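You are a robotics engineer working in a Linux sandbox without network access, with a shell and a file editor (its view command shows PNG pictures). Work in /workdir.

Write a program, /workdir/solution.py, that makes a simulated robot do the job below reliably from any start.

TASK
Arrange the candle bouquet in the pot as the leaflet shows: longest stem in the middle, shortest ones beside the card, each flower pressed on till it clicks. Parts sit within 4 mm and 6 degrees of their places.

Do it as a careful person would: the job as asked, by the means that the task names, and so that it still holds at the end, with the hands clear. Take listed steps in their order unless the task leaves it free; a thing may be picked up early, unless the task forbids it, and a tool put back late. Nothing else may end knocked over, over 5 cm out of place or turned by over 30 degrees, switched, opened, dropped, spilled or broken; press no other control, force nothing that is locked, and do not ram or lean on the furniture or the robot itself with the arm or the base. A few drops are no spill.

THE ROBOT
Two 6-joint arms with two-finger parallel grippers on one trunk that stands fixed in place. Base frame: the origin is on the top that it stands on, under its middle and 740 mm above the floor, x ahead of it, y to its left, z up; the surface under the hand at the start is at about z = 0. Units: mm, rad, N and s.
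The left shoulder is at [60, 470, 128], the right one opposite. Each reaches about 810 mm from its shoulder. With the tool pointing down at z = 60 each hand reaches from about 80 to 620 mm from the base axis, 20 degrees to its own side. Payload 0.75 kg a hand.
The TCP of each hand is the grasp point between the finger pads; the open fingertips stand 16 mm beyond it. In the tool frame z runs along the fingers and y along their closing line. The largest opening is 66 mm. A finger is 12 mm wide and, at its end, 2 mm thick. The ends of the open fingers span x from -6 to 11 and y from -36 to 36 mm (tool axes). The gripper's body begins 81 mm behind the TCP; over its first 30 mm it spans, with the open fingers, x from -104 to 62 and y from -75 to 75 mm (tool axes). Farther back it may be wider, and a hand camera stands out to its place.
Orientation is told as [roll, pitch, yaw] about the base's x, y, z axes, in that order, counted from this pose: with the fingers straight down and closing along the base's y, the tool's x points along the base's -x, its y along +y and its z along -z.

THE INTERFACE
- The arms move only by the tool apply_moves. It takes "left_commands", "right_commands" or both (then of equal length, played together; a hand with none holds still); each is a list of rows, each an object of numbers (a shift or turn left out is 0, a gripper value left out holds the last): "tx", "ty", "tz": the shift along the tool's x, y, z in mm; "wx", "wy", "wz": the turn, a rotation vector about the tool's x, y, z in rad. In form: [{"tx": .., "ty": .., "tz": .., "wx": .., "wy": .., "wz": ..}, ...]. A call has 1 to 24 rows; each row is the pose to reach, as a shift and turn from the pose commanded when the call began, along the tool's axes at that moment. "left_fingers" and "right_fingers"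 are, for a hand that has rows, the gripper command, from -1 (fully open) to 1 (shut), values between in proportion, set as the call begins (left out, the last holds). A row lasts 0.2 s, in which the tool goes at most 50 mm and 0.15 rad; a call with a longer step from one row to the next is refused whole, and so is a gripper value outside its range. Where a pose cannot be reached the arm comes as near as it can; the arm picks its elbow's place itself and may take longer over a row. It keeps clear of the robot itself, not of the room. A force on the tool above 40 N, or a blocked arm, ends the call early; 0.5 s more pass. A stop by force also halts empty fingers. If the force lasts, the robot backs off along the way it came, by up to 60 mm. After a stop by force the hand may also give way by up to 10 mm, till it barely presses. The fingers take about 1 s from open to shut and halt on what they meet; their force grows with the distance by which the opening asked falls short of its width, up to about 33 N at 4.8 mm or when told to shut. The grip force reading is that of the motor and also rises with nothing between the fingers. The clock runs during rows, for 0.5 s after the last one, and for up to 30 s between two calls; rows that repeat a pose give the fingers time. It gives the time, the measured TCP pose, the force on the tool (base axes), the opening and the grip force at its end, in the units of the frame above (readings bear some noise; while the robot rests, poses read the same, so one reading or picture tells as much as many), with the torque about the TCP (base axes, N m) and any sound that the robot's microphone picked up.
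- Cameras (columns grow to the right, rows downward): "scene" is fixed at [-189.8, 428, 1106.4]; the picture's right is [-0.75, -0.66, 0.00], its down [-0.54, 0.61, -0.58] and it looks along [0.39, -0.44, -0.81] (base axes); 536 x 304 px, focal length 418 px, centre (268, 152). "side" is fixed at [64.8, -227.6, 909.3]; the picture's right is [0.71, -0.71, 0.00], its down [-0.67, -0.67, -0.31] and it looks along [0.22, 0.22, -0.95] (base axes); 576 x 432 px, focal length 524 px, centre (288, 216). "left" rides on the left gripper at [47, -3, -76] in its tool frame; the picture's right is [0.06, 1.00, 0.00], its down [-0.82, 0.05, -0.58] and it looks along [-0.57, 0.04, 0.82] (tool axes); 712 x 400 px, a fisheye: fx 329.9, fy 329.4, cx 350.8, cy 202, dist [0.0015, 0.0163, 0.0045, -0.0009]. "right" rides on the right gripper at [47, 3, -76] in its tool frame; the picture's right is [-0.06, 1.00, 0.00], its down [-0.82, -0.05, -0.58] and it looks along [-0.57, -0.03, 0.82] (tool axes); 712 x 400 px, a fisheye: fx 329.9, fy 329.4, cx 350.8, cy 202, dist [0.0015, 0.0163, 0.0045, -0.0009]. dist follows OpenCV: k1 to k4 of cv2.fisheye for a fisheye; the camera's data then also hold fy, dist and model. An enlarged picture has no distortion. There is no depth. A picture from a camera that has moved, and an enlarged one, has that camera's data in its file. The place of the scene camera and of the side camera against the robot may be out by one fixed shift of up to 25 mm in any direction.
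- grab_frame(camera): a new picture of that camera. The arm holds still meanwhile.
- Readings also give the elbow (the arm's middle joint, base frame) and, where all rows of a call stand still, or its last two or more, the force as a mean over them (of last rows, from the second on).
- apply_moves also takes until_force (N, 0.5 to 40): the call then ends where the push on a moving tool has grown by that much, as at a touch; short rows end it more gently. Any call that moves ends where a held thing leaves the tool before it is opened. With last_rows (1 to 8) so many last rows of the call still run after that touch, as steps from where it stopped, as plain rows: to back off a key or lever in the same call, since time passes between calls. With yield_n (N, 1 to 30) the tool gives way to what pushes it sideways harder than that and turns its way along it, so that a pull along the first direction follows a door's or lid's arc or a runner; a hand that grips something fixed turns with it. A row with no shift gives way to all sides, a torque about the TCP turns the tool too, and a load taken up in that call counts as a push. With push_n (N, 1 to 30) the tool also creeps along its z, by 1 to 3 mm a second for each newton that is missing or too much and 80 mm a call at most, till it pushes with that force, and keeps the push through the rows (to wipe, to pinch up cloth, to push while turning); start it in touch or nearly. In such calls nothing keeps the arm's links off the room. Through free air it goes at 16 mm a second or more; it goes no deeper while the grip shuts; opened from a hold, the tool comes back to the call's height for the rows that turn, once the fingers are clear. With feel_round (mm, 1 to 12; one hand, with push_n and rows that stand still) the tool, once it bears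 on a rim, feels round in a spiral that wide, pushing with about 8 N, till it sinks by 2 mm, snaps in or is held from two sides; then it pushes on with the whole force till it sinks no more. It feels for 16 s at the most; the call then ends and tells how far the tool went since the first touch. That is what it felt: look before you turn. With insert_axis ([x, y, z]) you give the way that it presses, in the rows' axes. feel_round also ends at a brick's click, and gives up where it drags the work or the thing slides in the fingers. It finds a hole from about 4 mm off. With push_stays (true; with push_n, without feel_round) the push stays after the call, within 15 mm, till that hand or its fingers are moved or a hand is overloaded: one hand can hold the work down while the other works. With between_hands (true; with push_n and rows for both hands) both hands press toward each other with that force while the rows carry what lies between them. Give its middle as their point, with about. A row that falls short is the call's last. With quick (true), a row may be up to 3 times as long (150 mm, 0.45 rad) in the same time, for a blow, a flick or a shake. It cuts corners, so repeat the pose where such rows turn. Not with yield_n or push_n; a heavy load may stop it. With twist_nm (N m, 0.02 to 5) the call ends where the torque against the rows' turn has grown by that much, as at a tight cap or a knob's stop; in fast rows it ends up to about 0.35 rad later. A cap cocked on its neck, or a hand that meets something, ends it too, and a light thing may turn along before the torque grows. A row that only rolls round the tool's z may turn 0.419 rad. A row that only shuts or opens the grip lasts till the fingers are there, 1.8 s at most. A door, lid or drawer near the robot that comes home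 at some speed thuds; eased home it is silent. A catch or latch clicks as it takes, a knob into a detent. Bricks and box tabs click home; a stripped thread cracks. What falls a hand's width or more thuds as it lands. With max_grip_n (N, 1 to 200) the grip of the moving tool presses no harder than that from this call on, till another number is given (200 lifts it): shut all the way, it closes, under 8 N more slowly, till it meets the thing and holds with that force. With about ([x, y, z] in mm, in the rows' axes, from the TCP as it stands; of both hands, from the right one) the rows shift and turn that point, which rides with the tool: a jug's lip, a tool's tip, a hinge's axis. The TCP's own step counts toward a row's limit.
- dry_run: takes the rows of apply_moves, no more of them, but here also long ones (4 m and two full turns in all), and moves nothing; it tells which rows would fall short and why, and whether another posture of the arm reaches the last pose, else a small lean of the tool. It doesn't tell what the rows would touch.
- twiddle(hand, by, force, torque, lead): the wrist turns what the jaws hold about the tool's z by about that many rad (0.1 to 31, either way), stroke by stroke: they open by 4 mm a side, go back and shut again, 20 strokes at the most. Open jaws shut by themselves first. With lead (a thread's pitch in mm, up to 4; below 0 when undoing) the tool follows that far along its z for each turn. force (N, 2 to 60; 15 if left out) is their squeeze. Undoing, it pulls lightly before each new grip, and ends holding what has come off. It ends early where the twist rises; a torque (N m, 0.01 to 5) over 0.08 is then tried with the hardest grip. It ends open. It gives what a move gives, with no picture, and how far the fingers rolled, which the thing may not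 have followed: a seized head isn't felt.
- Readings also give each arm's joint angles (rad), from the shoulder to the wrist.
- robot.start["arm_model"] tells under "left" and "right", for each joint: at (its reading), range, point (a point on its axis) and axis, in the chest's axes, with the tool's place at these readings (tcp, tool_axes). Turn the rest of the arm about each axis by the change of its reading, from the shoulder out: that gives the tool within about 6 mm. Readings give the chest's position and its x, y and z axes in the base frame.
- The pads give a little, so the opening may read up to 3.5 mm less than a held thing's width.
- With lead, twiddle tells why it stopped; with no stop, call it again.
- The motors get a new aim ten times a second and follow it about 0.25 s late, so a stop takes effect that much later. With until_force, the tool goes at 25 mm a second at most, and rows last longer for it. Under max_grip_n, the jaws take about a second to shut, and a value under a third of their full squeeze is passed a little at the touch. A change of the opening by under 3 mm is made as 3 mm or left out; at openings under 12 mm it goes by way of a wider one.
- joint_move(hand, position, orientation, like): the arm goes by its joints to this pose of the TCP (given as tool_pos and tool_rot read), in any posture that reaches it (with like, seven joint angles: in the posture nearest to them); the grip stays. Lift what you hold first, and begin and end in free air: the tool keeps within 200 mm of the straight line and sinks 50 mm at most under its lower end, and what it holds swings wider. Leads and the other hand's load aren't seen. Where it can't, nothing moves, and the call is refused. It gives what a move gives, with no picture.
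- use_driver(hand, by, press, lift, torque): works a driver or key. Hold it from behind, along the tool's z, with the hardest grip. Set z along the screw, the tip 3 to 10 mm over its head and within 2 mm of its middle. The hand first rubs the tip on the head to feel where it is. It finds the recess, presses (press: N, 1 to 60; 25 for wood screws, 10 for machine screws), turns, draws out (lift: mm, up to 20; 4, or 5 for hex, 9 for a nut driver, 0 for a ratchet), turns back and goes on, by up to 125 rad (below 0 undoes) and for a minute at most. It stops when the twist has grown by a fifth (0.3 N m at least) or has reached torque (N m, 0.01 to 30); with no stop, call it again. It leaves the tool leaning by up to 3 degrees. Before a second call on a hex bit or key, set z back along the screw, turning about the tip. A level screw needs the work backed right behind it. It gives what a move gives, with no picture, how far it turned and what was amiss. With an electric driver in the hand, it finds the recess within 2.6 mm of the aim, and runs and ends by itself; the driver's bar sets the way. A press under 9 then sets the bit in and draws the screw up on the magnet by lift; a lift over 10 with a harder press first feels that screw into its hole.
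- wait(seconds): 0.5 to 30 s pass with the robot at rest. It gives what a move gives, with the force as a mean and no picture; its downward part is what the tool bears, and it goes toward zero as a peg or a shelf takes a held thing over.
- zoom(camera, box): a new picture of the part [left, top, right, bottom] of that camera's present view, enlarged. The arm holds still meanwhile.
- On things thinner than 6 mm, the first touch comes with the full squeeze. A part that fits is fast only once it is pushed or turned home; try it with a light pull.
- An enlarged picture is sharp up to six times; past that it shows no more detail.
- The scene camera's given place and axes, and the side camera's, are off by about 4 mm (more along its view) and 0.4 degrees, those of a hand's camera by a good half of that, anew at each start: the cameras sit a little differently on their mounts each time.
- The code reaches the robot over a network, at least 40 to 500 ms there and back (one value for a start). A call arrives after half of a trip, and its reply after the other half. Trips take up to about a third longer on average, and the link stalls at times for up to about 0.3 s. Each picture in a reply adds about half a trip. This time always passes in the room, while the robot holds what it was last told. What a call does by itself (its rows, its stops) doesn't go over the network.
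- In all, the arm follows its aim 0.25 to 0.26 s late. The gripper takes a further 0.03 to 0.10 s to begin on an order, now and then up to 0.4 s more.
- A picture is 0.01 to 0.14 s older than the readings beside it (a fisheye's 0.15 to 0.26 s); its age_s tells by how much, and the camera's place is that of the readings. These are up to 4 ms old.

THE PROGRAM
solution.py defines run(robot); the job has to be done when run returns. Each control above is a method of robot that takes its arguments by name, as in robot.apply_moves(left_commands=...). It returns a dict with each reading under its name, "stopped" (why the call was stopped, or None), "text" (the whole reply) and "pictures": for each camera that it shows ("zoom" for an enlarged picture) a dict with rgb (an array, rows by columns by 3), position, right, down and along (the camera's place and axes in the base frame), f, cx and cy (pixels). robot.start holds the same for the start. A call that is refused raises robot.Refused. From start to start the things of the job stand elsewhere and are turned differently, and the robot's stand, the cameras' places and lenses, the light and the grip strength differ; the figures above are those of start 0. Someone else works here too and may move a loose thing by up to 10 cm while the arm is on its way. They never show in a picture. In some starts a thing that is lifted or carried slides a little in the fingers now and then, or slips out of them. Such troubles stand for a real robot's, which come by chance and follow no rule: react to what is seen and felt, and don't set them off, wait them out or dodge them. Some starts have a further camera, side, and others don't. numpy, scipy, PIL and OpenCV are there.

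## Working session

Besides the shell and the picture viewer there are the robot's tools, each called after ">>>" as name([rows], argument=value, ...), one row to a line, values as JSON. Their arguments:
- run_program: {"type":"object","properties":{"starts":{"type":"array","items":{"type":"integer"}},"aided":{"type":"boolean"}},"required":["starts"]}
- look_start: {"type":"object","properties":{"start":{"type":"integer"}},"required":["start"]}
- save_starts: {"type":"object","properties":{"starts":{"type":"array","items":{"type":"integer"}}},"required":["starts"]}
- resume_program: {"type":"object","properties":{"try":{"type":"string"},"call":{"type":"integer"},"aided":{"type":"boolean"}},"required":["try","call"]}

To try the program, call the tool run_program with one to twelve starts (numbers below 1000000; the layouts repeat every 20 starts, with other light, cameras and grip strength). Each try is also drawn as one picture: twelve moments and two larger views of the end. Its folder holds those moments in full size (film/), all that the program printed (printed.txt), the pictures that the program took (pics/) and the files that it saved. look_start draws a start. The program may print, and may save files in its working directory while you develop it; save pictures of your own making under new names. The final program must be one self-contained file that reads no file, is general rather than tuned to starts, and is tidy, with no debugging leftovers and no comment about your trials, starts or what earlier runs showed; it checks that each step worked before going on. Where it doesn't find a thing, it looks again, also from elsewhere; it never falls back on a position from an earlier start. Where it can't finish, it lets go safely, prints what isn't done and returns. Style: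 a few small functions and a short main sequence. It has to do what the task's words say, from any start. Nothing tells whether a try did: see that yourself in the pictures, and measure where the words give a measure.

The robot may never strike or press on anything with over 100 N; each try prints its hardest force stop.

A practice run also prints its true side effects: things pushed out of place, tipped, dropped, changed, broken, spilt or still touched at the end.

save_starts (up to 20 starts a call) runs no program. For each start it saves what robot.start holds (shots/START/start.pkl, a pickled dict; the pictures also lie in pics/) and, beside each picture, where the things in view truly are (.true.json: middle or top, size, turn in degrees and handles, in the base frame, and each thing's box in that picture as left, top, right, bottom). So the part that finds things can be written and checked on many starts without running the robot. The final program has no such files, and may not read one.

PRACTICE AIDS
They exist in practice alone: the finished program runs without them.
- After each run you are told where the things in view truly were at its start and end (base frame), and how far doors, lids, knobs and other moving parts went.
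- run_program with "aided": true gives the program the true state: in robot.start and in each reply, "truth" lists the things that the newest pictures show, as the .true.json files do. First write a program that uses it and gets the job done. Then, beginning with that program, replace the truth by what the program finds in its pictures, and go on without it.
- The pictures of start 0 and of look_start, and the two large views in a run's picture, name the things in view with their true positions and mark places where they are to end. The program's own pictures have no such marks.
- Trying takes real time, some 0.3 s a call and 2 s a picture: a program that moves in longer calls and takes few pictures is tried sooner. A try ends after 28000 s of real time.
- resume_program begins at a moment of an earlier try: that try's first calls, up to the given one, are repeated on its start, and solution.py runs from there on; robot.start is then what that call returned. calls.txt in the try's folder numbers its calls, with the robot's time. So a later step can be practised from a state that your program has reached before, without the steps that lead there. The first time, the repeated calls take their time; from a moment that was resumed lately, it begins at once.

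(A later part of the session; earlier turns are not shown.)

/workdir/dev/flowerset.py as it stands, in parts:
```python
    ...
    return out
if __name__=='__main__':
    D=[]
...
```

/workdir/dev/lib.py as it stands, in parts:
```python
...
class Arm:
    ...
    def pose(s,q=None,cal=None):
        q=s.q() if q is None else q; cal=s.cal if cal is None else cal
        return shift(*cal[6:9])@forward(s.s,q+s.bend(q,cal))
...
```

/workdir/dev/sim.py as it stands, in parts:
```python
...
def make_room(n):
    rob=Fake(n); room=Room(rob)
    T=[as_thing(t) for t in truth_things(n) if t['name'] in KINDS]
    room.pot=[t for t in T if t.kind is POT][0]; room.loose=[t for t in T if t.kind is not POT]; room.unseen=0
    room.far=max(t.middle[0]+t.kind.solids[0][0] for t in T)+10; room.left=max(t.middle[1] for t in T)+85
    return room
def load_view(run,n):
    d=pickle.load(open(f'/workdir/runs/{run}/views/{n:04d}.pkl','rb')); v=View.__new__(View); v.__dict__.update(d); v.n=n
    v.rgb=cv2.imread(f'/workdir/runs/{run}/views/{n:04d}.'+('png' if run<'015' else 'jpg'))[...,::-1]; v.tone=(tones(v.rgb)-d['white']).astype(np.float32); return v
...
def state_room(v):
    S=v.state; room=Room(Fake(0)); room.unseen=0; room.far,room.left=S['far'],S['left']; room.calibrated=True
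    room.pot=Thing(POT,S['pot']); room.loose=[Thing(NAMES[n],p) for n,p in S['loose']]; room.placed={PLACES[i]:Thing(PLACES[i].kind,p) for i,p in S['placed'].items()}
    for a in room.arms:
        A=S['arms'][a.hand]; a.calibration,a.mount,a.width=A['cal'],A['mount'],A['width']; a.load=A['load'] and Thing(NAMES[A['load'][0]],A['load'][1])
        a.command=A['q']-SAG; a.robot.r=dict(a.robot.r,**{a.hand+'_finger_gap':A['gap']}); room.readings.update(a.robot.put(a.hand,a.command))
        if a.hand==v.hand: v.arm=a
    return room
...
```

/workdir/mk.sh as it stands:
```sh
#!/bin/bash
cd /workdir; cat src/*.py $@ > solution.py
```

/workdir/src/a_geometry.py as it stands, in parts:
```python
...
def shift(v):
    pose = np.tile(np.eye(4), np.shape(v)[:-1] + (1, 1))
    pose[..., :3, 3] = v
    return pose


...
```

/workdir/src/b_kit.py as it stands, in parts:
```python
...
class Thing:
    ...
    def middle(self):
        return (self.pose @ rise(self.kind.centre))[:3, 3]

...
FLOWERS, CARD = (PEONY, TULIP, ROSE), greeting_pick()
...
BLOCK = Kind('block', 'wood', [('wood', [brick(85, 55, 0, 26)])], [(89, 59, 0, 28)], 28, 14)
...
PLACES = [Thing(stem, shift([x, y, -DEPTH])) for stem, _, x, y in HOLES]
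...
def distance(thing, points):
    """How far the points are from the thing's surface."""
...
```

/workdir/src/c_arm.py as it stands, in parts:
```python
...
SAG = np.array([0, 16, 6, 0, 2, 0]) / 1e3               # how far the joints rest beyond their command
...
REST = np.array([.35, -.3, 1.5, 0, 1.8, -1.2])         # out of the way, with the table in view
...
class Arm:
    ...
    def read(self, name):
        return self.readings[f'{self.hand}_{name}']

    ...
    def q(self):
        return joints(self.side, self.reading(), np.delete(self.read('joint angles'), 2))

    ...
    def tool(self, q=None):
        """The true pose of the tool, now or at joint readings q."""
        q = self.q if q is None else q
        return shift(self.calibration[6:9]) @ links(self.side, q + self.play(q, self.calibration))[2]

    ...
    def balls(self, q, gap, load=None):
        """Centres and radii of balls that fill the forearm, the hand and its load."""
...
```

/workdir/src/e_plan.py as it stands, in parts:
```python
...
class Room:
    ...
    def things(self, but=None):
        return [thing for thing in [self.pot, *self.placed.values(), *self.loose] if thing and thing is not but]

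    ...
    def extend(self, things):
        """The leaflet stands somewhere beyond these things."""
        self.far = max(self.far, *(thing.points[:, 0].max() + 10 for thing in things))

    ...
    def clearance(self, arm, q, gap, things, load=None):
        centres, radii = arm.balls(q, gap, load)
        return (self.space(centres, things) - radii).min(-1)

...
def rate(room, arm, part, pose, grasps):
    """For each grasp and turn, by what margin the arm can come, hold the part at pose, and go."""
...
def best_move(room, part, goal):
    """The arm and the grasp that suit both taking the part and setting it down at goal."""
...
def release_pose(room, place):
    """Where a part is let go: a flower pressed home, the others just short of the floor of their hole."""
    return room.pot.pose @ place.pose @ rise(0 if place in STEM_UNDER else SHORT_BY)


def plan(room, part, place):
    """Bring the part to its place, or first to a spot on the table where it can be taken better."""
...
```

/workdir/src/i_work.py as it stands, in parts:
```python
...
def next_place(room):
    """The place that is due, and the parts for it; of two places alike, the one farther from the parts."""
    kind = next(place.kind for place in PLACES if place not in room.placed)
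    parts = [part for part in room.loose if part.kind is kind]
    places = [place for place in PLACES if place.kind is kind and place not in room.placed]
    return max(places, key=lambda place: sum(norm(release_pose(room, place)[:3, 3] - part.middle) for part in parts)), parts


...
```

View /tmp/m.png

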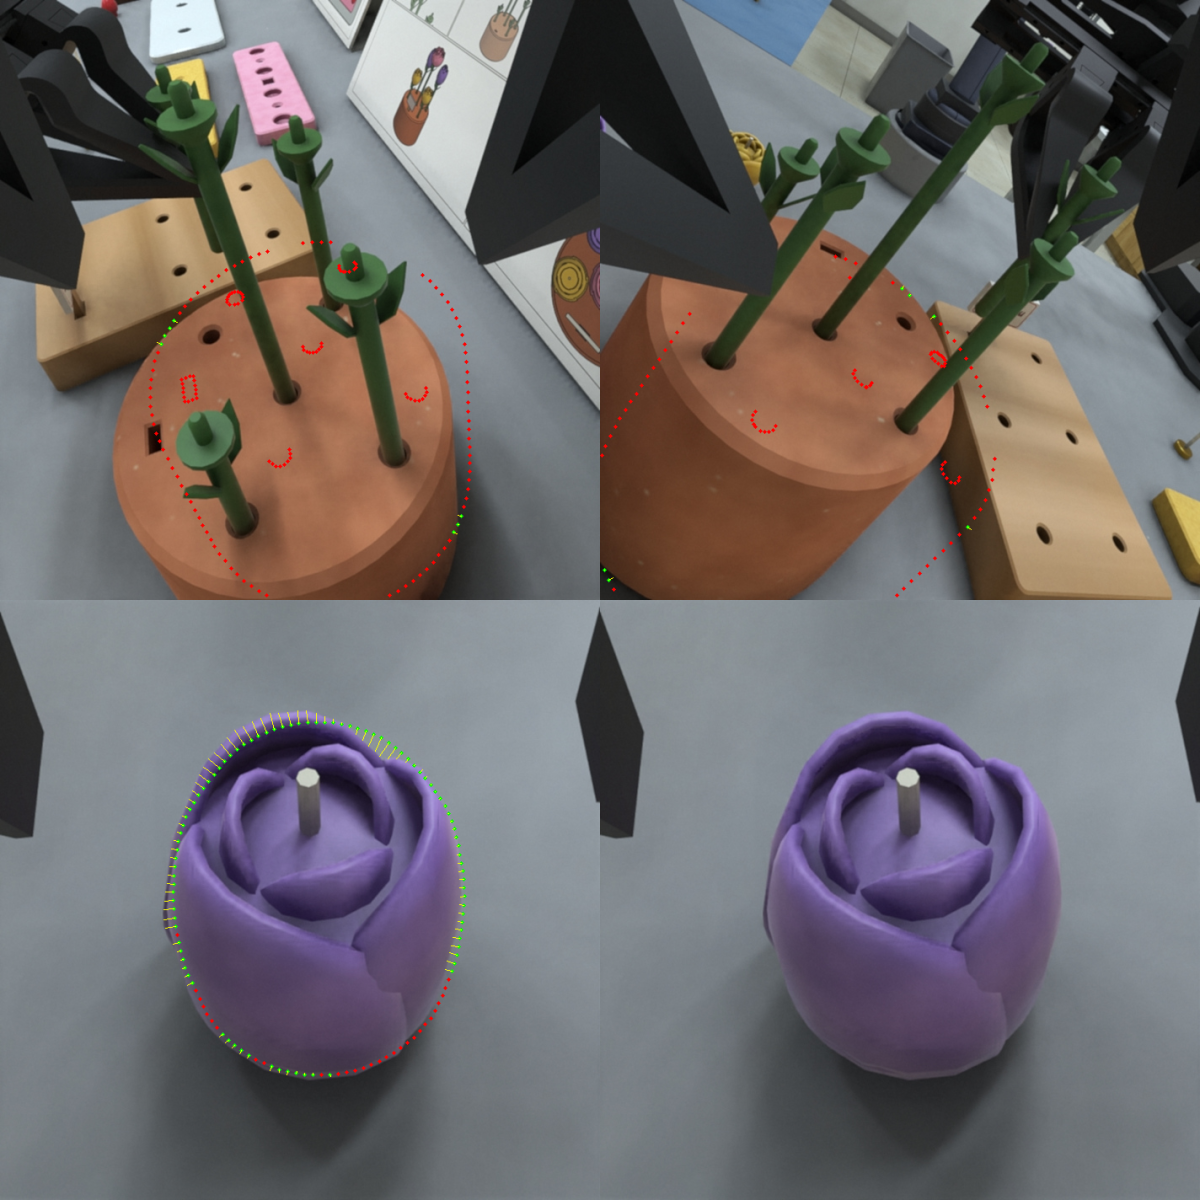

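```bash
cd /workdir && cat lg; for r in runs/02[2-7]_* runs/033_*; do ./lg $(basename $r) 2>/dev/null | grep ' seize ' | sed -E "s/^([0-9]+) seize \[[0-9]+\] ([a-z]+).* m([0-9.]+) .*/\3 \2 $(basename $r) \1/"; done | sort -n | awk 'NR<=16{print} END{print NR}'
```

```text
#!/bin/bash
# lg run [from to] : without a range, the main events only
f=/workdir/runs/$1/log.txt
if [ -z "$2" ]; then grep -E "PLAN|CHECK|TROUBLE|#|END|Trace|Error|MISSING \['" $f | sed -E "s/parts .* MISSING/MISSING/; s/\['(run', ')+/['/; s/ cpu [0-9]+//; s/^ +//; s/ +[0-9]+s / /; s/ +/ /g" | cut -c1-130
else awk -v a=$2 -v b=$3 '$1>=a && $1<=b' $f | grep -v "find_again .* pot" | sed -E "s/^ +//; s/ +[0-9]+s / /; s/ +/ /g; s/(fit|best) //" | cut -c1-170; fi
0
```

```bash
cd /workdir && ls runs/033_start227; cat runs/033_start227/printed.txt | head -20; ./lg 033_start227 | grep -E 'PLAN|TROUBLE|SURVEY' | cut -c1-170 | head -40; cat dev/rec.py
```

```text
calls.txt
film
film.png
log.txt
pics
printed.txt
solution.py
views
Trouble: the pot is not where it was.
Trouble: the greeting pick cannot be brought to its place.
Trouble: the greeting pick cannot be brought to its place.
Trouble: the greeting pick cannot be brought to its place.
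Trouble: the greeting pick cannot be brought to its place.
Trouble: the greeting pick cannot be brought to its place.
Trouble: the greeting pick cannot be brought to its place.
Trouble: the greeting pick cannot be brought to its place.
Not done: greeting pick.
90 TROUBLE the pot is not where it was ['attempt', 'arrange', 'survey', 'calibrate']
214 PLAN long [425.7 188.2 84.9 y100 t1.5](424 195 86 y-86 t2) left merit 7.4 tilt 45 z 105 w 7 0 
286 PLAN mediu[429.6 131.4 66.1 y99 t0.3](428 138 67 y-86 t0) left merit 7.3 tilt 45 z 57 w 7 1 
362 PLAN mediu[366.8 183.8 64.3 y93 t0.5](363 189 67 y-86 t0) left merit 7.3 tilt 45 z 69 w 7 2 
434 PLAN short[305.9 179.3 47.8 y3 t0.3](303 184 48 y-86 t0) left merit 7.2 tilt 45 z 43 w 7 3 
505 PLAN short[370.2 125.7 48.0 y91 t0.4](368 132 48 y-85 t0) left merit 5.2 tilt 55 z 44 w 7 4 
576 PLAN peony[384.9 -162.5 19.5 y4 t0.0](387 -156 20 y-35 t0) right merit 8.4 tilt 30 z 26 w 47 5 
668 PLAN tulip[209.8 -112.5 22.5 y2 t0.0](211 -109 23 y-81 t0) left merit 8.1 tilt 20 z 25 w 33 7 
764 PLAN tulip[369.5 -239.3 16.6 y-101 t89.5](373 -233 17 y80 t90) right merit 8.1 tilt 30 z 21 w 33 6 
861 PLAN rose[172.2 -203.9 18.5 y4 t0.0](175 -202 19 y121 t0) left merit 7.3 tilt 40 z 19 w 38 9 
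948 PLAN rose[145.2 -123.1 18.5 y2 t0.0](147 -121 19 y-157 t0) right merit 8.2 tilt 30 z 24 w 38 8 
1034 PLAN greet[310.0 121.7 37.8 y94 t1.3](309 127 38 y-85 t0) right merit -28.3 tilt 90 z 48 w 42 10 RELAY [ 188.6 -241.3 4. ]
1034 TROUBLE the greeting pick cannot be brought to its place ['attempt', 'arrange', 'work']
1086 PLAN greet[310.3 121.0 37.1 y94 t1.3](309 127 38 y-85 t0) right merit -27.9 tilt 90 z 48 w 42 10 RELAY [ 109.9 -173.1 4. ]
1086 TROUBLE the greeting pick cannot be brought to its place ['attempt', 'arrange', 'work']
1136 PLAN greet[311.0 120.5 36.4 y94 t0.4](309 127 38 y-85 t0) right merit -26.4 tilt 90 z 56 w 42 10 RELAY [ 315.3 -138.6 4. ]
1136 TROUBLE the greeting pick cannot be brought to its place ['attempt', 'arrange', 'work']
1187 PLAN greet[310.5 121.0 36.7 y94 t0.6](309 127 38 y-85 t0) left merit -25.1 tilt 20 z 59 w 4 10 RELAY [ 299.7 -196.3 4. ]
1187 TROUBLE the greeting pick cannot be brought to its place ['attempt', 'arrange', 'work']
1237 PLAN greet[310.2 121.3 37.5 y94 t1.0](309 127 38 y-85 t0) right merit -27.9 tilt 90 z 48 w 42 10 RELAY [ 186.3 -132.1 4. ]
1237 TROUBLE the greeting pick cannot be brought to its place ['attempt', 'arrange', 'work']
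1288 PLAN greet[311.1 121.3 37.0 y94 t0.8](309 127 38 y-85 t0) left merit -26.8 tilt 20 z 59 w 4 10 RELAY [218.8 156.8 4. ]
1288 TROUBLE the greeting pick cannot be brought to its place ['attempt', 'arrange', 'work']
1338 PLAN greet[311.1 120.7 36.8 y94 t0.3](309 127 38 y-85 t0) left merit -28.1 tilt 60 z 61 w 4 10 RELAY [ 449.8 -210.7 4. ]
1338 TROUBLE the greeting pick cannot be brought to its place ['attempt', 'arrange', 'work']

# ---- development only
import pickle, os, json, time, sys, traceback
np.set_printoptions(suppress=True,linewidth=200,precision=1)
LOG=open('log.txt','w')
ROBOT=None; ROOM=None
def log(*a): print(f"{ROBOT.n:4d} {ROBOT.last['time_s']:6.0f}s",*a,file=LOG,flush=True)
class Rec:
    def __init__(s,robot): s.r=robot; s.start=robot.start; s.Refused=robot.Refused; s.n=0; s.truth=robot.start.get('truth'); s.last=robot.start; s.all={}
    def __getattr__(s,name):
        def f(**kw):
            s.n+=1; r=getattr(s.r,name)(**kw); s.truth=r.get('truth',s.truth)
            if 'time_s' in r: s.last=r
            if r.get('stopped') or r.get('heard'): log('  #',name,r.get('stopped'),r.get('heard'))
            if name in('grab_frame','zoom'):
                for p in r.get('pictures',{}).values(): s.rgb=p['rgb']
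            return r
        return f
_init=View.__init__
def _view(s,room,arm,*a,**k):
    _init(s,room,arm,*a,**k); s.n=arm.robot.n; s.truth=arm.robot.truth
    os.makedirs('views',exist_ok=True); cv2.imwrite(f'views/{s.n:04d}.jpg',arm.robot.rgb[...,::-1],[cv2.IMWRITE_JPEG_QUALITY,97,cv2.IMWRITE_JPEG_SAMPLING_FACTOR,cv2.IMWRITE_JPEG_SAMPLING_FACTOR_444])
    pickle.dump(dict(hand=arm.hand,q=s.q,camera=s.camera,offset=s.offset,pose=s.pose,white=arm.white,truth=s.truth,tool=arm.tool(),cal=arm.calibration,
      state=dict(pot=ROOM.pot and ROOM.pot.pose,loose=[(t.kind.name,t.pose) for t in ROOM.loose],placed={PLACES.index(p):t.pose for p,t in ROOM.placed.items()},far=ROOM.far,left=ROOM.left,
      arms={a.hand:dict(q=a.q,cal=a.calibration,mount=a.mount,gap=a.read('finger_gap'),width=a.width,load=a.load and (a.load.kind.name,a.load.pose)) for a in ROOM.arms})),open(f'views/{s.n:04d}.pkl','wb'))
View.__init__=_view
KINDS={'long flower stem':LONG,'medium flower stem':MEDIUM,'short flower stem':SHORT,'greeting pick':CARD,'pink peony candle':PEONY,'purple tulip candle':TULIP,'yellow rose candle':ROSE,'terracotta pot':POT,'stem block':BLOCK}
def true(kind,near):
    L=[t for t in ROBOT.truth or [] if KINDS.get(t['name']) is kind]
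    if not L: return None
    t=min(L,key=lambda t:norm(np.array(t['centre'])-near)); return '(%d %d %d y%d t%d)'%(*t['centre'],t['yaw'],t['tilt'])
def true_off(place):
    T=ROBOT.truth or []; p=[t for t in T if KINDS.get(t['name']) is POT]; L=[t for t in T if KINDS.get(t['name']) is place.kind]
    if not(p and L): return ''
    P=shift([*p[0]['centre'][:2],75])@spin(np.radians(p[0]['yaw'])); g=(P@place.pose@rise(place.kind.length/2))[:3,3]
    t=min(L,key=lambda t:norm(t['centre']-g)); return 'true %.1f t%d'%(norm(t['centre']-g),t['tilt'])
def say(t):
    c=(t.pose@rise(t.kind.length/2))[:3,3]; a=t.pose[:3,2]; tilt=np.degrees(np.arccos(np.clip(a[2],-1,1)))
    yaw=np.degrees(np.arctan2(a[1],a[0]) if tilt>30 else np.arctan2(t.pose[1,0],t.pose[0,0]))
    return '%s[%.1f %.1f %.1f y%.0f t%.1f]%s'%(t.kind.name[:5],*c,yaw,tilt,true(t.kind,c) or '')
def wrap(name,before=None,after=None,owner=None):
    f=getattr(owner,name) if owner else globals()[name]
    def g(*a,**k):
        if before: before(*a,**k)
        r=f(*a,**k)
        if after: after(r,*a,**k)
        return r
    setattr(owner,name,g) if owner else globals().__setitem__(name,g)
def _room(r,s,robot):
    global ROOM; ROOM=s
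wrap('__init__',after=_room,owner=Room)
def caller(n=3): return sys._getframe(n).f_code.co_name
def _fit(r,thing,views,*a,**k):
    if caller() in('seize','find_again','check'): log('    fit',caller(),[v.n for v in views],say(Thing(thing.kind,r[0])),'m%.2f'%r[1],'d',untwist(inv(thing.pose)@r[0])*[1,1,1,57.3,57.3,57.3])
wrap('fit',after=_fit)
def _best(r,things,views,*a,**k):
    if caller() in('in_hand','refit','calibrate') or caller()=='find_placed' and r[1]>.1: log('    best',caller(),[v.n for v in views][-3:],say(r[0]),'m%.2f'%r[1],'d',untwist(inv(things[0].pose)@r[0].pose)*[1,1,1,57.3,57.3,57.3])
wrap('best_fit',after=_best)
wrap('find_pot',after=lambda r,room,views:log('pot',say(room.pot),[v.n for v in views]))
wrap('find_parts',after=lambda r,room,views:log('parts',' '.join(say(t) for t in room.loose),'MISSING',[k.name for k in r]))
wrap('survey',before=lambda room:log('SURVEY'),after=lambda r,room:log('surveyed',say(room.pot),'far %.0f left %.0f'%(room.far,room.left),len(room.placed),'cpu %.0f'%time.process_time()))
wrap('plan',after=lambda m,room,part,place:log('PLAN',say(part),m.arm.hand,'merit %.1f tilt %.0f z %.0f w %.0f'%(m.merit,np.degrees(np.arccos(-m.grasp.tool[2,2])),m.grasp.tool[2,3],m.grasp.width),PLACES.index(place),'' if m.place else 'RELAY %s'%m.spot[:3,3]))
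wrap('plan_turn',after=lambda r,room,f:log('PLAN TURN',f.__name__,'%.1f'%f(room),r[0].arm.hand,PLACES.index(r[0].place),'angle %.0f merit %.1f'%(np.degrees(r[1]),r[0].merit),say(room.pot),'->',say(pulled(room,r[0].place,r[1]).pot)))
wrap('slide',after=lambda r,s,tool,*a:caller()=='turn_pot' and log('    drag',s.tool()[:3,3]-tool[:3,3],s.read('force'),s.read('finger_gap')),owner=Arm)
wrap('take',after=lambda r,room,m:log('  took gap',m.arm.read('finger_gap'),m.arm.read('force')))
wrap('settle',after=lambda r,s,tool,*a,**k:log('    settle',s.tool()[:3,3]-tool[:3,3],s.read('force')),owner=Arm)
wrap('lower',after=lambda r,s,tool,*a,**k:log('    lower',s.tool()[:3,3]-tool[:3,3],s.read('force'),'gap',s.read('finger_gap')),owner=Arm)
wrap('straighten',before=lambda room,f,lean:log('# STRAIGHTEN',f.kind.name,lean))
wrap('feel',after=lambda r,s:log('# FEEL',ROBOT.last['text'].split('time_s')[0][:200],s.tool()[:3,3]),owner=Arm)
wrap('creep',after=lambda r,s,tool:log('    creep',s.tool()[:3,3]-tool[:3,3],s.read('force')),owner=Arm)
wrap('measure',after=lambda r,*a:log('    corr %.1f'%r))
wrap('let_go',before=lambda arm:log('  let go',arm.hand,arm.read('force'),arm.read('finger_gap')))
wrap('check',after=lambda r,room,arm,place:log('CHECK',PLACES.index(place),'%.1f'%norm(r),r,true_off(place)))
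wrap('__init__',after=lambda r,s,*a:None,owner=Arm)
def _trouble(s,*a): Exception.__init__(s,*a); isinstance(s,Refusal) and 'no way there' in a[0] or log('TROUBLE',*a,[f.name for f in traceback.extract_stack() if f.name not in('g','<module>','_trouble')][-5:])
Trouble.__init__=_trouble
_run=run
def run(robot):
    global ROBOT; ROBOT=Rec(robot)
    try: _run(ROBOT)
    except Exception: log(traceback.format_exc())
    log('END',len(ROOM.placed),'cpu %.0f'%time.process_time())
def restore(robot,run,n,start):
    """the room as it was at view n of an earlier try"""
    global ROBOT; d=pickle.load(open(f'/workdir/runs/{run}/views/{n:04d}.pkl','rb')); S=d['state']; ROBOT=Rec(robot); NAMES={k.name:k for k in KINDS.values()}
    first=pickle.load(open(f'/workdir/shots/{start}/start.pkl','rb')); ROBOT.start=dict(robot.start,pictures=first['pictures'])
    room=Room(ROBOT); room.unseen=0; room.far,room.left=S['far'],S['left']; room.calibrated=True
    room.pot=Thing(POT,S['pot']); room.loose=[Thing(NAMES[n],p) for n,p in S['loose']]; room.placed={PLACES[i]:Thing(PLACES[i].kind,p) for i,p in S['placed'].items()}
    for a in room.arms:
        A=S['arms'][a.hand]; a.calibration,a.mount,a.width=A['cal'],A['mount'],A['width']; a.load=A['load'] and Thing(NAMES[A['load'][0]],A['load'][1]); a.opening=0 if a.load else A['gap']
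        for f in sorted(glob.glob(f'/workdir/runs/{run}/views/*.pkl')):
            e=pickle.load(open(f,'rb'))
            if e['hand']==a.hand: a.white=e['white']; break
    return room
import glob
```

```bash
cd /workdir; grep -h ' seize ' runs/02[2-7]_*/log.txt runs/033_*/log.txt | sed -E "s/.* seize \[[0-9]+\] ([a-z]+).* m([0-9.]+) .*/\2 \1/" | sort -n | awk 'NR<=16{printf "%s; ", $0} END{print NR}'; grep -h 'surveyed' runs/033_start227/log.txt | head -2; for r in runs/0[123]*; do [ -f $r/log.txt ] && grep -h 'surveyed' $r/log.txt | sed -E 's/.*pot\[([-0-9.]+) ([-0-9.]+) [-0-9.]+ y([-0-9]+).*/\1 \2 \3/' | awk -v r=$r 'NR==1{x=$1;y=$2;a=$3} {d=sqrt(($1-x)^2+($2-y)^2); if(d>20&&!p){print r,x,y,a,"->",$0,d; p=1}}'; done
```

```text
0.19 tulip; 0.20 tulip; 0.25 rose; 0.34 mediu; 0.34 peony; 0.38 rose; 0.38 tulip; 0.40 peony; 0.41 peony; 0.41 peony; 0.42 rose; 0.42 tulip; 0.43 mediu; 0.43 peony; 0.43 rose; 0.44 mediu; 1023
 203    277s surveyed pot[303.5 25.1 75.0 y-87 t0.0](303 30 38 y-87 t0) far 466 left 273 0 cpu 34
1074   1656s surveyed pot[303.2 25.3 75.0 y-88 t0.0](303 30 38 y-87 t0) far 466 left 273 10 cpu 114
runs/020_start11 306.3 75.1 76 -> 318.3 91.2 92 20.0801
runs/023_start31 307.3 76.5 76 -> 286.2 18.4 127 61.8128
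runs/023_start55 445.7 4.9 97 -> 437.8 -60.3 164 65.6769
runs/026_start71 305.5 75.5 75 -> 278.8 19.4 129 62.1297
runs/026_start75 445.5 7.5 97 -> 443.2 -68.9 174 76.4346
runs/027_start81 314.8 -17.4 -176 -> 280.7 -19.0 -171 34.1375
runs/033_start253 371.2 -73.8 -85 -> 357.8 -91.9 -87 22.5204
```

```bash
cd /workdir && cat > /tmp/lay.py <<'E'
exec(open('/workdir/dev/sim.py').read())
for n in range(20):
    room=make_room(n); b=[t for t in room.loose if t.kind is BLOCK][0]; c=[t for t in room.loose if t.kind is CARD][0]
    y=lambda t:np.degrees(np.arctan2(t.pose[1,0],t.pose[0,0]))
    print(n,'pot',room.pot.middle[:2],'%.0f'%y(room.pot),'block',b.middle[:2],'%.0f'%y(b),'card',c.middle[:2],'gap pot-block %.0f'%(distance(b,room.pot.middle[None]*[1,1,.1])[0]-62+4),'card dist %.0f'%norm((c.middle-room.pot.middle)[:2]),'flowers',sorted(int(norm((t.middle-room.pot.middle)[:2])) for t in room.loose if t.kind in FLOWERS)[:2])
E
python3 /tmp/lay.py
```

```text
0 pot [368. -29.] -88 block [347. 152.] 1 card [287. 122.] gap pot-block 64 card dist 171 flowers [110, 120]
1 pot [315. -18.] -176 block [247. 179.] -17 card [181. 171.] gap pot-block 52 card dist 232 flowers [131, 146]
2 pot [368.  17.] -88 block [334. 197.] 4 card [276. 164.] gap pot-block 65 card dist 173 flowers [131, 145]
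3 pot [355. -20.] -87 block [243. 146.] 21 card [197.  98.] gap pot-block 78 card dist 197 flowers [139, 139]
4 pot [393.  26.] -2 block [272. 191.] 5 card [215. 158.] gap pot-block 58 card dist 222 flowers [160, 167]
5 pot [385.  36.] -87 block [329. 195.] -15 card [264. 182.] gap pot-block 22 card dist 190 flowers [115, 169]
6 pot [297. -27.] -97 block [362. 154.] -15 card [297. 142.] gap pot-block 75 card dist 169 flowers [142, 164]
7 pot [345. -12.] -87 block [366. 161.] 4 card [308. 128.] gap pot-block 54 card dist 145 flowers [150, 165]
8 pot [278.  66.] -99 block [391. 229.] 0 card [331. 200.] gap pot-block 46 card dist 144 flowers [115, 125]
9 pot [335.  64.] -130 block [360. 254.] 13 card [308. 213.] gap pot-block 63 card dist 151 flowers [143, 157]
10 pot [320.  39.] -88 block [335. 199.] 9 card [280. 162.] gap pot-block 39 card dist 129 flowers [147, 151]
11 pot [307.  71.] 75 block [285. 240.] 16 card [235. 197.] gap pot-block 52 card dist 145 flowers [139, 162]
12 pot [338.  74.] -95 block [338. 270.] -1 card [278. 243.] gap pot-block 79 card dist 179 flowers [113, 174]
13 pot [293. -82.] -85 block [309.  70.] 9 card [254.  33.] gap pot-block 31 card dist 121 flowers [133, 144]
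14 pot [328. -31.] -74 block [280. 139.] -9 card [216. 121.] gap pot-block 43 card dist 189 flowers [128, 131]
15 pot [448.  10.] 97 block [243.  46.] 6 card [186.  12.] gap pot-block 53 card dist 262 flowers [138, 155]
16 pot [379. -23.] -78 block [252. 140.] 14 card [201.  98.] gap pot-block 72 card dist 215 flowers [144, 155]
17 pot [337.  21.] -71 block [368. 187.] 6 card [312. 153.] gap pot-block 45 card dist 134 flowers [123, 127]
18 pot [389.  21.] -2 block [412. 161.] 0 card [352. 133.] gap pot-block 23 card dist 118 flowers [129, 168]
19 pot [310. -22.] -76 block [384. 140.] 10 card [330. 102.] gap pot-block 30 card dist 126 flowers [144, 154]
```

```bash
cd /workdir && cat > /tmp/potmove.py <<'E'
import glob,pickle,numpy as np,sys,os
for run in sorted(glob.glob('/workdir/runs/0[23]*')):
    last={}
    for f in sorted(glob.glob(run+'/views/*.pkl')):
        d=pickle.load(open(f,'rb'))
        for t in d.get('truth') or []:
            if t['name'] in('terracotta pot','stem block'):
                c=np.array(t['centre'][:2]); k=t['name']
                if k in last and np.linalg.norm(c-last[k][0])>6:
                    print(run[-13:],k[:5],last[k][1],'->',f[-8:-4],last[k][0],c,'%.0f'%np.linalg.norm(c-last[k][0]),last[k][2],t['yaw'],{h:a['load'] and a['load'][0] for h,a in d['state']['arms'].items()} if 'state' in d else '')
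                last[k]=c,f[-8:-4],t['yaw']
E
python3 /tmp/potmove.py; sed -n '538,556p' runs/033_start253/calls.txt | cut -c1-160
```

```text
s/020_start11 terra 0452 -> 0456 [307.  71.] [318.  87.] 19 76.0 92.0 {'left': None, 'right': None}
s/023_start31 terra 1010 -> 1030 [307.  71.] [285.  12.] 63 75.0 126.0 {'left': None, 'right': None}
s/023_start31 terra 1161 -> 1183 [284.  12.] [308.  44.] 40 126.0 88.0 {'left': None, 'right': None}
s/023_start55 terra 0961 -> 0981 [448.   9.] [440. -55.] 64 97.0 164.0 {'left': None, 'right': None}
s/023_start55 terra 1108 -> 1128 [440. -55.] [451.   9.] 65 164.0 111.0 {'left': None, 'right': None}
s/024_start49 terra 0088 -> 0092 [335.  64.] [390.  38.] 61 -130.0 -132.0 {'left': None, 'right': None}
s/024_start52 terra 0119 -> 0123 [338.  74.] [364. 136.] 67 -95.0 -93.0 {'left': None, 'right': None}
s/026_start71 terra 1006 -> 1029 [307.  71.] [279.  14.] 64 76.0 128.0 {'left': None, 'right': None}
s/026_start71 terra 1157 -> 1179 [279.  14.] [315.  62.] 60 128.0 71.0 {'left': None, 'right': None}
s/026_start75 terra 0961 -> 0983 [448.  10.] [446. -66.] 76 97.0 174.0 {'left': None, 'right': None}
s/026_start75 terra 1107 -> 1128 [446. -66.] [450.  20.] 86 174.0 99.0 {'left': None, 'right': None}
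s/027_start81 terra 0807 -> 0836 [315. -19.] [282. -20.] 33 -175.0 -171.0 {'left': None, 'right': 'peony'}
/033_start227 terra 0087 -> 0090 [345. -12.] [303.  30.] 59 -87.0 -87.0 {'left': None, 'right': None}
/033_start253 terra 0093 -> 0097 [293. -82.] [371. -75.] 78 -85.0 -85.0 {'left': None, 'right': None}
/033_start253 terra 0544 -> 0549 [371. -75.] [358. -93.] 22 -85.0 -87.0 {'left': 'short stem', 'right': None}
538 699.6 s apply_moves
539 702.0 s apply_moves
540 704.4 s apply_moves
541 706.7 s apply_moves
542 707.8 s wait
543 707.8 s grab_frame
544 712.0 s joint_move
545 713.8 s joint_move
546 715.3 s joint_move
547 716.4 s wait
548 716.4 s zoom
549 718.2 s joint_move
550 719.7 s joint_move
551 720.8 s wait
552 720.8 s zoom
553 722.6 s joint_move
554 724.1 s joint_move
555 726.1 s joint_move
556 728.8 s joint_move
```

```bash
cd /workdir && cat > /tmp/r253.py <<'E'
exec(open('/workdir/dev/sim.py').read())
np.set_printoptions(precision=2)
run='033_start253'
a=load_view(run,544); b=load_view(run,549)
room=state_room(a); rb=state_room(b)
for h in (0,1): print(room.arms[h].hand,room.arms[h].q,'->',rb.arms[h].q, room.arms[h].tool()[:3,3], rb.arms[h].tool()[:3,3])
print('pot model',room.pot.middle)
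for h in (0,1):
    arm=room.arms[h]; Q=np.linspace(arm.q,rb.arms[h].q,15)
    if h==1: room.arms[0].robot.r=rb.arms[0].robot.r; 
    print(arm.hand,'clear',room.clearance(arm,Q,arm.read('finger_gap'),room.things(),arm.load).round())
    print(' pot only',np.array([room.clearance(arm,q[None],arm.read('finger_gap'),[room.pot,*room.placed.values()],arm.load)[0] for q in Q]).round())
    print(arm.tool(Q)[:,:3,3].round().tolist())
for v in a,b: print([(t['name'][:6],t['centre'],t['tilt']) for t in v.truth if 'stem' in t['name'] or 'pot' in t['name'] or 'greet' in t['name']])
E
python3 /tmp/r253.py; grep -n '#' runs/033_start253/log.txt | head; ls runs/033_start253/film
```

```text
left [0.72 0.64 1.27 0.81 1.5  1.2 ] -> [ 1.25  0.51  1.31 -0.75  1.01 -1.8 ] [321.04  46.19  90.04] [341.27 -34.79 145.61]
right [ 0.35 -0.31  1.5   0.    1.8  -1.2 ] -> [ 0.62  0.15  1.49  0.37  1.34 -0.8 ] [ 318.4  -373.64  344.76] [ 374.88 -157.47  214.6 ]
pot model [371.5  -73.77  75.  ]
left clear [ 23.  11.   6.  -3.  -6.  -7. -15.   1.   6.  16.  13.   5.  -3.  11.  25.]
 pot only [ 33.  28.  29.  25.  20.  -7. -15.   1.  14.  20.  13.   5.  -3.  11.  25.]
[[321.0, 46.0, 90.0], [318.0, 48.0, 79.0], [317.0, 49.0, 69.0], [318.0, 50.0, 62.0], [321.0, 50.0, 58.0], [325.0, 49.0, 56.0], [329.0, 47.0, 56.0], [334.0, 43.0, 60.0], [339.0, 37.0, 65.0], [344.0, 29.0, 74.0], [347.0, 19.0, 84.0], [349.0, 8.0, 97.0], [349.0, -5.0, 112.0], [346.0, -19.0, 128.0], [341.0, -35.0, 146.0]]
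right clear [ 97. 100. 103. 107. 111. 115. 120. 125. 130. 136. 130. 111.  92.  73.  54.]
 pot only [ 97. 100. 103. 107. 111. 115. 120. 125. 130. 136. 130. 111.  92.  73.  54.]
[[318.0, -374.0, 345.0], [327.0, -359.0, 337.0], [335.0, -344.0, 329.0], [343.0, -329.0, 321.0], [349.0, -314.0, 312.0], [355.0, -298.0, 304.0], [360.0, -282.0, 295.0], [364.0, -267.0, 285.0], [368.0, -251.0, 276.0], [371.0, -235.0, 266.0], [373.0, -219.0, 256.0], [374.0, -204.0, 246.0], [375.0, -188.0, 236.0], [375.0, -173.0, 225.0], [375.0, -157.0, 215.0]]
[('terrac', [371.0, -75.0, 38.0], 0), ('long f', [375.0, -75.0, 125.0], 0), ('medium', [400.0, -38.0, 106.0], 0), ('medium', [406.0, -106.0, 106.0], 0), ('short ', [313.0, 41.0, 90.0], 1), ('short ', [354.0, -114.0, 87.0], 0), ('greeti', [254.0, 31.0, 38.0], 0), ('stem b', [308.0, 69.0, 14.0], 0)]
[('terrac', [358.0, -93.0, 38.0], 0), ('long f', [360.0, -92.0, 125.0], 2), ('medium', [389.0, -57.0, 106.0], 0), ('medium', [390.0, -125.0, 106.0], 2), ('short ', [349.0, -38.0, 146.0], 1), ('short ', [340.0, -132.0, 87.0], 0), ('greeti', [254.0, 31.0, 38.0], 0), ('stem b', [308.0, 69.0, 14.0], 0)]
180: 705    928s   # apply_moves None snap
224: 860   1120s   # apply_moves None snap
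251: 947   1237s   # apply_moves None snap
278:1038   1370s   # apply_moves None snap
305:1127   1488s   # apply_moves None snap
344:1238   1642s # STRAIGHTEN peony [-4.8 -1.3  0. ]
00_0s.png
01_50s.png
02_102s.png
03_166s.png
04_269s.png
05_423s.png
06_584s.png
07_759s.png
08_938s.png
09_1157s.png
10_1426s.png
11_1706s.png
```

```bash
cd /workdir && rm -rf old/src_i && cp -r src old/src_i && cat > solution.py <<'E'
def run(robot):
    s=robot.start
    for k in 'time_s','left_joint angles','right_joint angles','left_tool_pos','left_force','stopped': print(k,s.get(k))
    r=robot.grab_frame(camera='scene')
    print([(t['name'],t['centre'],t['yaw'],t['tilt']) for t in r['truth'] if 'terra' in t['name']])
E
```

```text
(no output)
```

>>> resume_program(try="033_start253", call=544, aided=true)

```text
start 253: the program ran to its end; ended at 711 s after 1 calls; force stops 0; side effects: fb stem3 is still touched; picture: runs/034_start253/film.png
truly, at the start (base frame, mm): terracotta pot middle [293.0, -82.0, 38.0], turned -85.0 degrees; long flower stem middle [364.0, 109.0, 86.0], turned -81.0 degrees; medium flower stem middle [373.0, 51.0, 67.0], turned -81.0 degrees; medium flower stem middle [305.0, 98.0, 67.0], turned -81.0 degrees; short flower stem middle [313.0, 42.0, 48.0], turned -81.0 degrees; short flower stem middle [246.0, 89.0, 48.0], turned -81.0 degrees; greeting pick middle [254.0, 33.0, 38.0], turned -81.0 degrees; pink peony candle middle [402.0, -177.0, 20.0], turned -6.0 degrees; purple tulip candle middle [253.0, -222.0, 23.0], turned -81.0 degrees; purple tulip candle middle [410.0, -306.0, 17.0], turned -173.0 degrees; yellow rose candle middle [176.0, -148.0, 19.0], turned -179.0 degrees; yellow rose candle middle [158.0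, -261.0, 19.0], turned -160.0 degrees; stem block middle [309.0, 70.0, 14.0], turned -81.0 degrees; leaflet middle [579.0, 39.0, 133.0], turned -86.0 degrees; yellow wax layer middle [320.0, 290.0, 8.0], turned -90.0 degrees; brass-footed wick middle [230.0, 275.0, 45.0], turned -90.0 degrees
truly, at the end (base frame, mm): terracotta pot middle [362.0, -89.0, 38.0], turned -85.0 degrees; long flower stem middle [366.0, -90.0, 125.0], turned 18.0 degrees; medium flower stem middle [391.0, -51.0, 106.0], turned -51.0 degrees; medium flower stem middle [397.0, -119.0, 106.0], turned 39.0 degrees; short flower stem middle [239.0, 33.0, 209.0], turned 97.0 degrees; short flower stem middle [346.0, -128.0, 87.0], turned -96.0 degrees; greeting pick middle [254.0, 32.0, 38.0], turned -80.0 degrees; pink peony candle middle [402.0, -177.0, 20.0], turned -6.0 degrees; purple tulip candle middle [253.0, -222.0, 23.0], turned -81.0 degrees; purple tulip candle middle [410.0, -306.0, 17.0], turned -173.0 degrees; yellow rose candle middle [176.0, -148.0, 19.0], turned -179.0 degrees; yellow rose candle middle [158.0, -261.0, 19.0], turned -160.0 degrees; stem block middle [309.0, 70.0, 14.0], turned -80.0 degrees; brass-footed wick middle [230.0, 275.0, 45.0], turned -90.0 degrees; yellow wax layer middle [320.0, 290.0, 8.0], turned -90.0 degrees; leaflet middle [579.0, 39.0, 133.0], turned -86.0 degrees
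time_s 711.2
left_joint angles [1.117, 0.117, 0.0, 1.522, 0.175, 1.136, -1.557]
right_joint angles [0.353, -0.305, 0.0, 1.499, -0.002, 1.799, -1.201]
left_tool_pos [235.5, 37.9, 215.1]
left_force [1.4, -2.4, -3.5]
stopped None
[('terracotta pot', [362.0, -89.0, 38.0], -85.0, 0)]
```

```bash
cd /workdir && cat >> /tmp/r253.py <<'E'
arm=room.arms[0]; mid=np.array([1.117,0.117,1.522,0.175,1.136,-1.557])
things=[room.pot,*room.placed.values()]
for p,q in (arm.q,mid),(mid,rb.arms[0].q):
    Q=np.linspace(p,q,21); c,r=arm.balls(Q,5.5,arm.load)
    print('leg',np.min([(distance(t,c)-r).min(-1) for t in things],0).round())
    print('   pot',(distance(room.pot,c)-r).min(-1).round())
E
python3 /tmp/r253.py | tail -4; ./mk.sh
```

```text
leg [ 38.  32.  34.  42.  54.  49.  42.  40.  43.  50.  56.  66.  81.  94. 103. 112. 118. 126. 136. 148. 151.]
   pot [ 59.  59.  58.  56.  54.  53.  53.  55.  59.  64.  70.  77.  85.  94. 103. 112. 121. 130. 139. 148. 157.]
leg [151. 144. 137. 128. 119. 110. 101.  93.  85.  77.  70.  63.  56.  50.  45.  40.  36.  33.  32.  30.  25.]
   pot [157. 147. 137. 128. 119. 110. 101.  93.  85.  77.  70.  63.  56.  50.  45.  40.  36.  33.  32.  30.  28.]
```

```bash
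cd /workdir
cat > dev/moved.py <<'E'
"""planning only, with the pot displaced: python3 dev/moved.py first last [per layout]"""
exec(open('/workdir/dev/sim.py').read())
def displaced(n,k,lo=40):
    rng=np.random.default_rng(1000*n+k); room=make_room(n); room.calibrated=True
    for a in room.arms: a.robot.put(a.hand,REST-SAG); room.readings.update(a.robot.r)
    while k:
        a=rng.uniform(0,7); p=room.pot.middle+rng.uniform(lo,100)*np.array([np.cos(a),np.sin(a),0])
        ring=p*[1,1,0]+[0,0,14]
        if min(distance(t,ring[None])[0]+4*(t.kind is BLOCK) for t in room.loose)>62+8 and p[0]<room.far-30:
            room.pot.pose=shift(p-room.pot.middle)@room.pot.pose; room.extend([room.pot]); break
    return room
def fill(room,out,upto=10):
    while len(room.placed)<upto:
        place,parts=next_place(room)
        part=max(parts,key=lambda part:best_move(room,part,release_pose(room,place)).merit)
        if out is not None:
            m=best_move(room,part,release_pose(room,place))
            if m.merit<-3:
                m=plan(room,part,place)
                if m.merit<-3: out.append('%d%s:%.0f'%(PLACES.index(place),'' if m.place else 'R',m.merit))
        room.loose.remove(part); room.placed[place]=Thing(place.kind,room.pot.pose@place.pose)
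if __name__=='__main__':
  for n in range(int(sys.argv[1]),int(sys.argv[2])+1):
    for k in range(1,1+int(sys.argv[3])):
        room=displaced(n,k); out=[]; t=time.process_time(); p=room.pot.middle[:2]; fill(room,out)
        card=[t for t in room.loose if t.kind is CARD][0]; goal=release_pose(room,PLACES[-1])
        pick,put=(max(rate(room,a,card,pose,CARD.grasps).max() for a in room.arms) for pose in(card.pose,goal))
        print(n,k,p.round(),*out,'| card pick %.0f put %.0f direct %.0f'%(pick,put,best_move(room,card,goal).merit),'dist %.0f'%norm((card.middle-room.pot.middle)[:2]),flush=True)
E
(timeout 550 python3 dev/moved.py 0 9 8 > /tmp/mv_a.txt 2>&1 &) ; timeout 550 python3 dev/moved.py 10 19 8 > /tmp/mv_b.txt 2>&1; sleep 5; cat /tmp/mv_a.txt /tmp/mv_b.txt | wc -l;  cat /tmp/mv_a.txt /tmp/mv_b.txt | grep -E ':|direct -|Error'
```

```text
79
4 1 [365.  59.] | card pick 10 put 8 direct -85 dist 180
4 2 [433.  64.] | card pick 10 put 8 direct -85 dist 238
4 3 [432.  60.] | card pick 10 put 8 direct -85 dist 238
4 4 [383. -23.] | card pick 10 put 8 direct -85 dist 247
4 5 [373. -56.] | card pick 10 put 8 direct -35 dist 266
11 1 [373.  82.] | card pick 10 put -11 direct -85 dist 180
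11 2 [272.  38.] | card pick 10 put -2 direct -85 dist 163
11 3 [338.  31.] | card pick 10 put -3 direct -40 dist 196
11 4 [354.  81.] | card pick 10 put -11 direct -85 dist 166
11 5 [350.  47.] | card pick 10 put -9 direct -85 dist 189
11 6 [388.  72.] | card pick 10 put -3 direct -33 dist 198
11 7 [374.  77.] | card pick 10 put -11 direct -85 dist 183
11 8 [357.  92.] | card pick 10 put -11 direct -85 dist 161
13 2 [239. -82.] | card pick 9 put 8 direct -24 dist 116
14 2 [349. -83.] | card pick 10 put 8 direct -24 dist 244
14 3 [383. -46.] | card pick 10 put 8 direct -20 dist 236
14 5 [394. -67.] | card pick 10 put 8 direct -87 dist 259
14 7 [364. -79.] | card pick 10 put 8 direct -46 dist 249
15 1 [399.  67.] | card pick 10 put -4 direct -33 dist 220
15 2 [475. -38.] | card pick 10 put -4 direct -33 dist 293
```

```bash
cd /workdir && cat /tmp/mv_a.txt /tmp/mv_b.txt | sort -k12,12n -t' ' | awk '{print $NF, $0}' | sort -n | head -8 | cut -d' ' -f2-; cat > /tmp/near.py <<'E'
exec(open('/workdir/dev/moved.py').read().split("if __name__")[0])
cnt=tot=0; L=[]
for n in range(20):
    room=make_room(n); card=[t for t in room.loose if t.kind is CARD][0]; rng=np.random.default_rng(n); D=[]
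    for _ in range(3000):
        a=rng.uniform(0,7); p=room.pot.middle+rng.uniform(20,100)*np.array([np.cos(a),np.sin(a),0]); ring=p*[1,1,0]+[0,0,14]
        if min(distance(t,ring[None])[0]+4*(t.kind is BLOCK) for t in room.loose)>62+8 and p[0]<room.far-30: D.append(norm((p-card.middle)[:2]))
    D=np.array(D); L.append([(D<105).mean(),(D<115).mean()]); print(n,np.round(100*np.array(L[-1])),end='; ')
print(np.mean(L,0)*100)
E
python3 /tmp/near.py
```

```text
0 1 [330.  25.] | card pick 9 put 6 direct 6 dist 107
2 6 [336.  69.] | card pick 10 put 8 direct 6 dist 112
3 7 [284.  22.] | card pick 9 put 6 direct 5 dist 115
0 2 [353.  27.] | card pick 10 put 8 direct 6 dist 116
13 2 [239. -82.] | card pick 9 put 8 direct -24 dist 116
3 5 [278.  11.] | card pick 9 put 6 direct 5 dist 119
10 3 [362.  74.] | card pick 10 put 8 direct 6 dist 120
12 8 [346. 144.] | card pick 10 put 8 direct 6 dist 120
0 [2. 5.]; 1 [0. 0.]; 2 [1. 3.]; 3 [0. 1.]; 4 [0. 0.]; 5 [0. 0.]; 6 [1. 4.]; 7 [3. 9.]; 8 [ 7. 20.]; 9 [2. 7.]; 10 [ 4. 13.]; 11 [2. 8.]; 12 [1. 2.]; 13 [ 5. 14.]; 14 [0. 1.]; 15 [0. 0.]; 16 [0. 0.]; 17 [ 4. 15.]; 18 [ 4. 12.]; 19 [ 5. 18.]; [2.  6.6]
```

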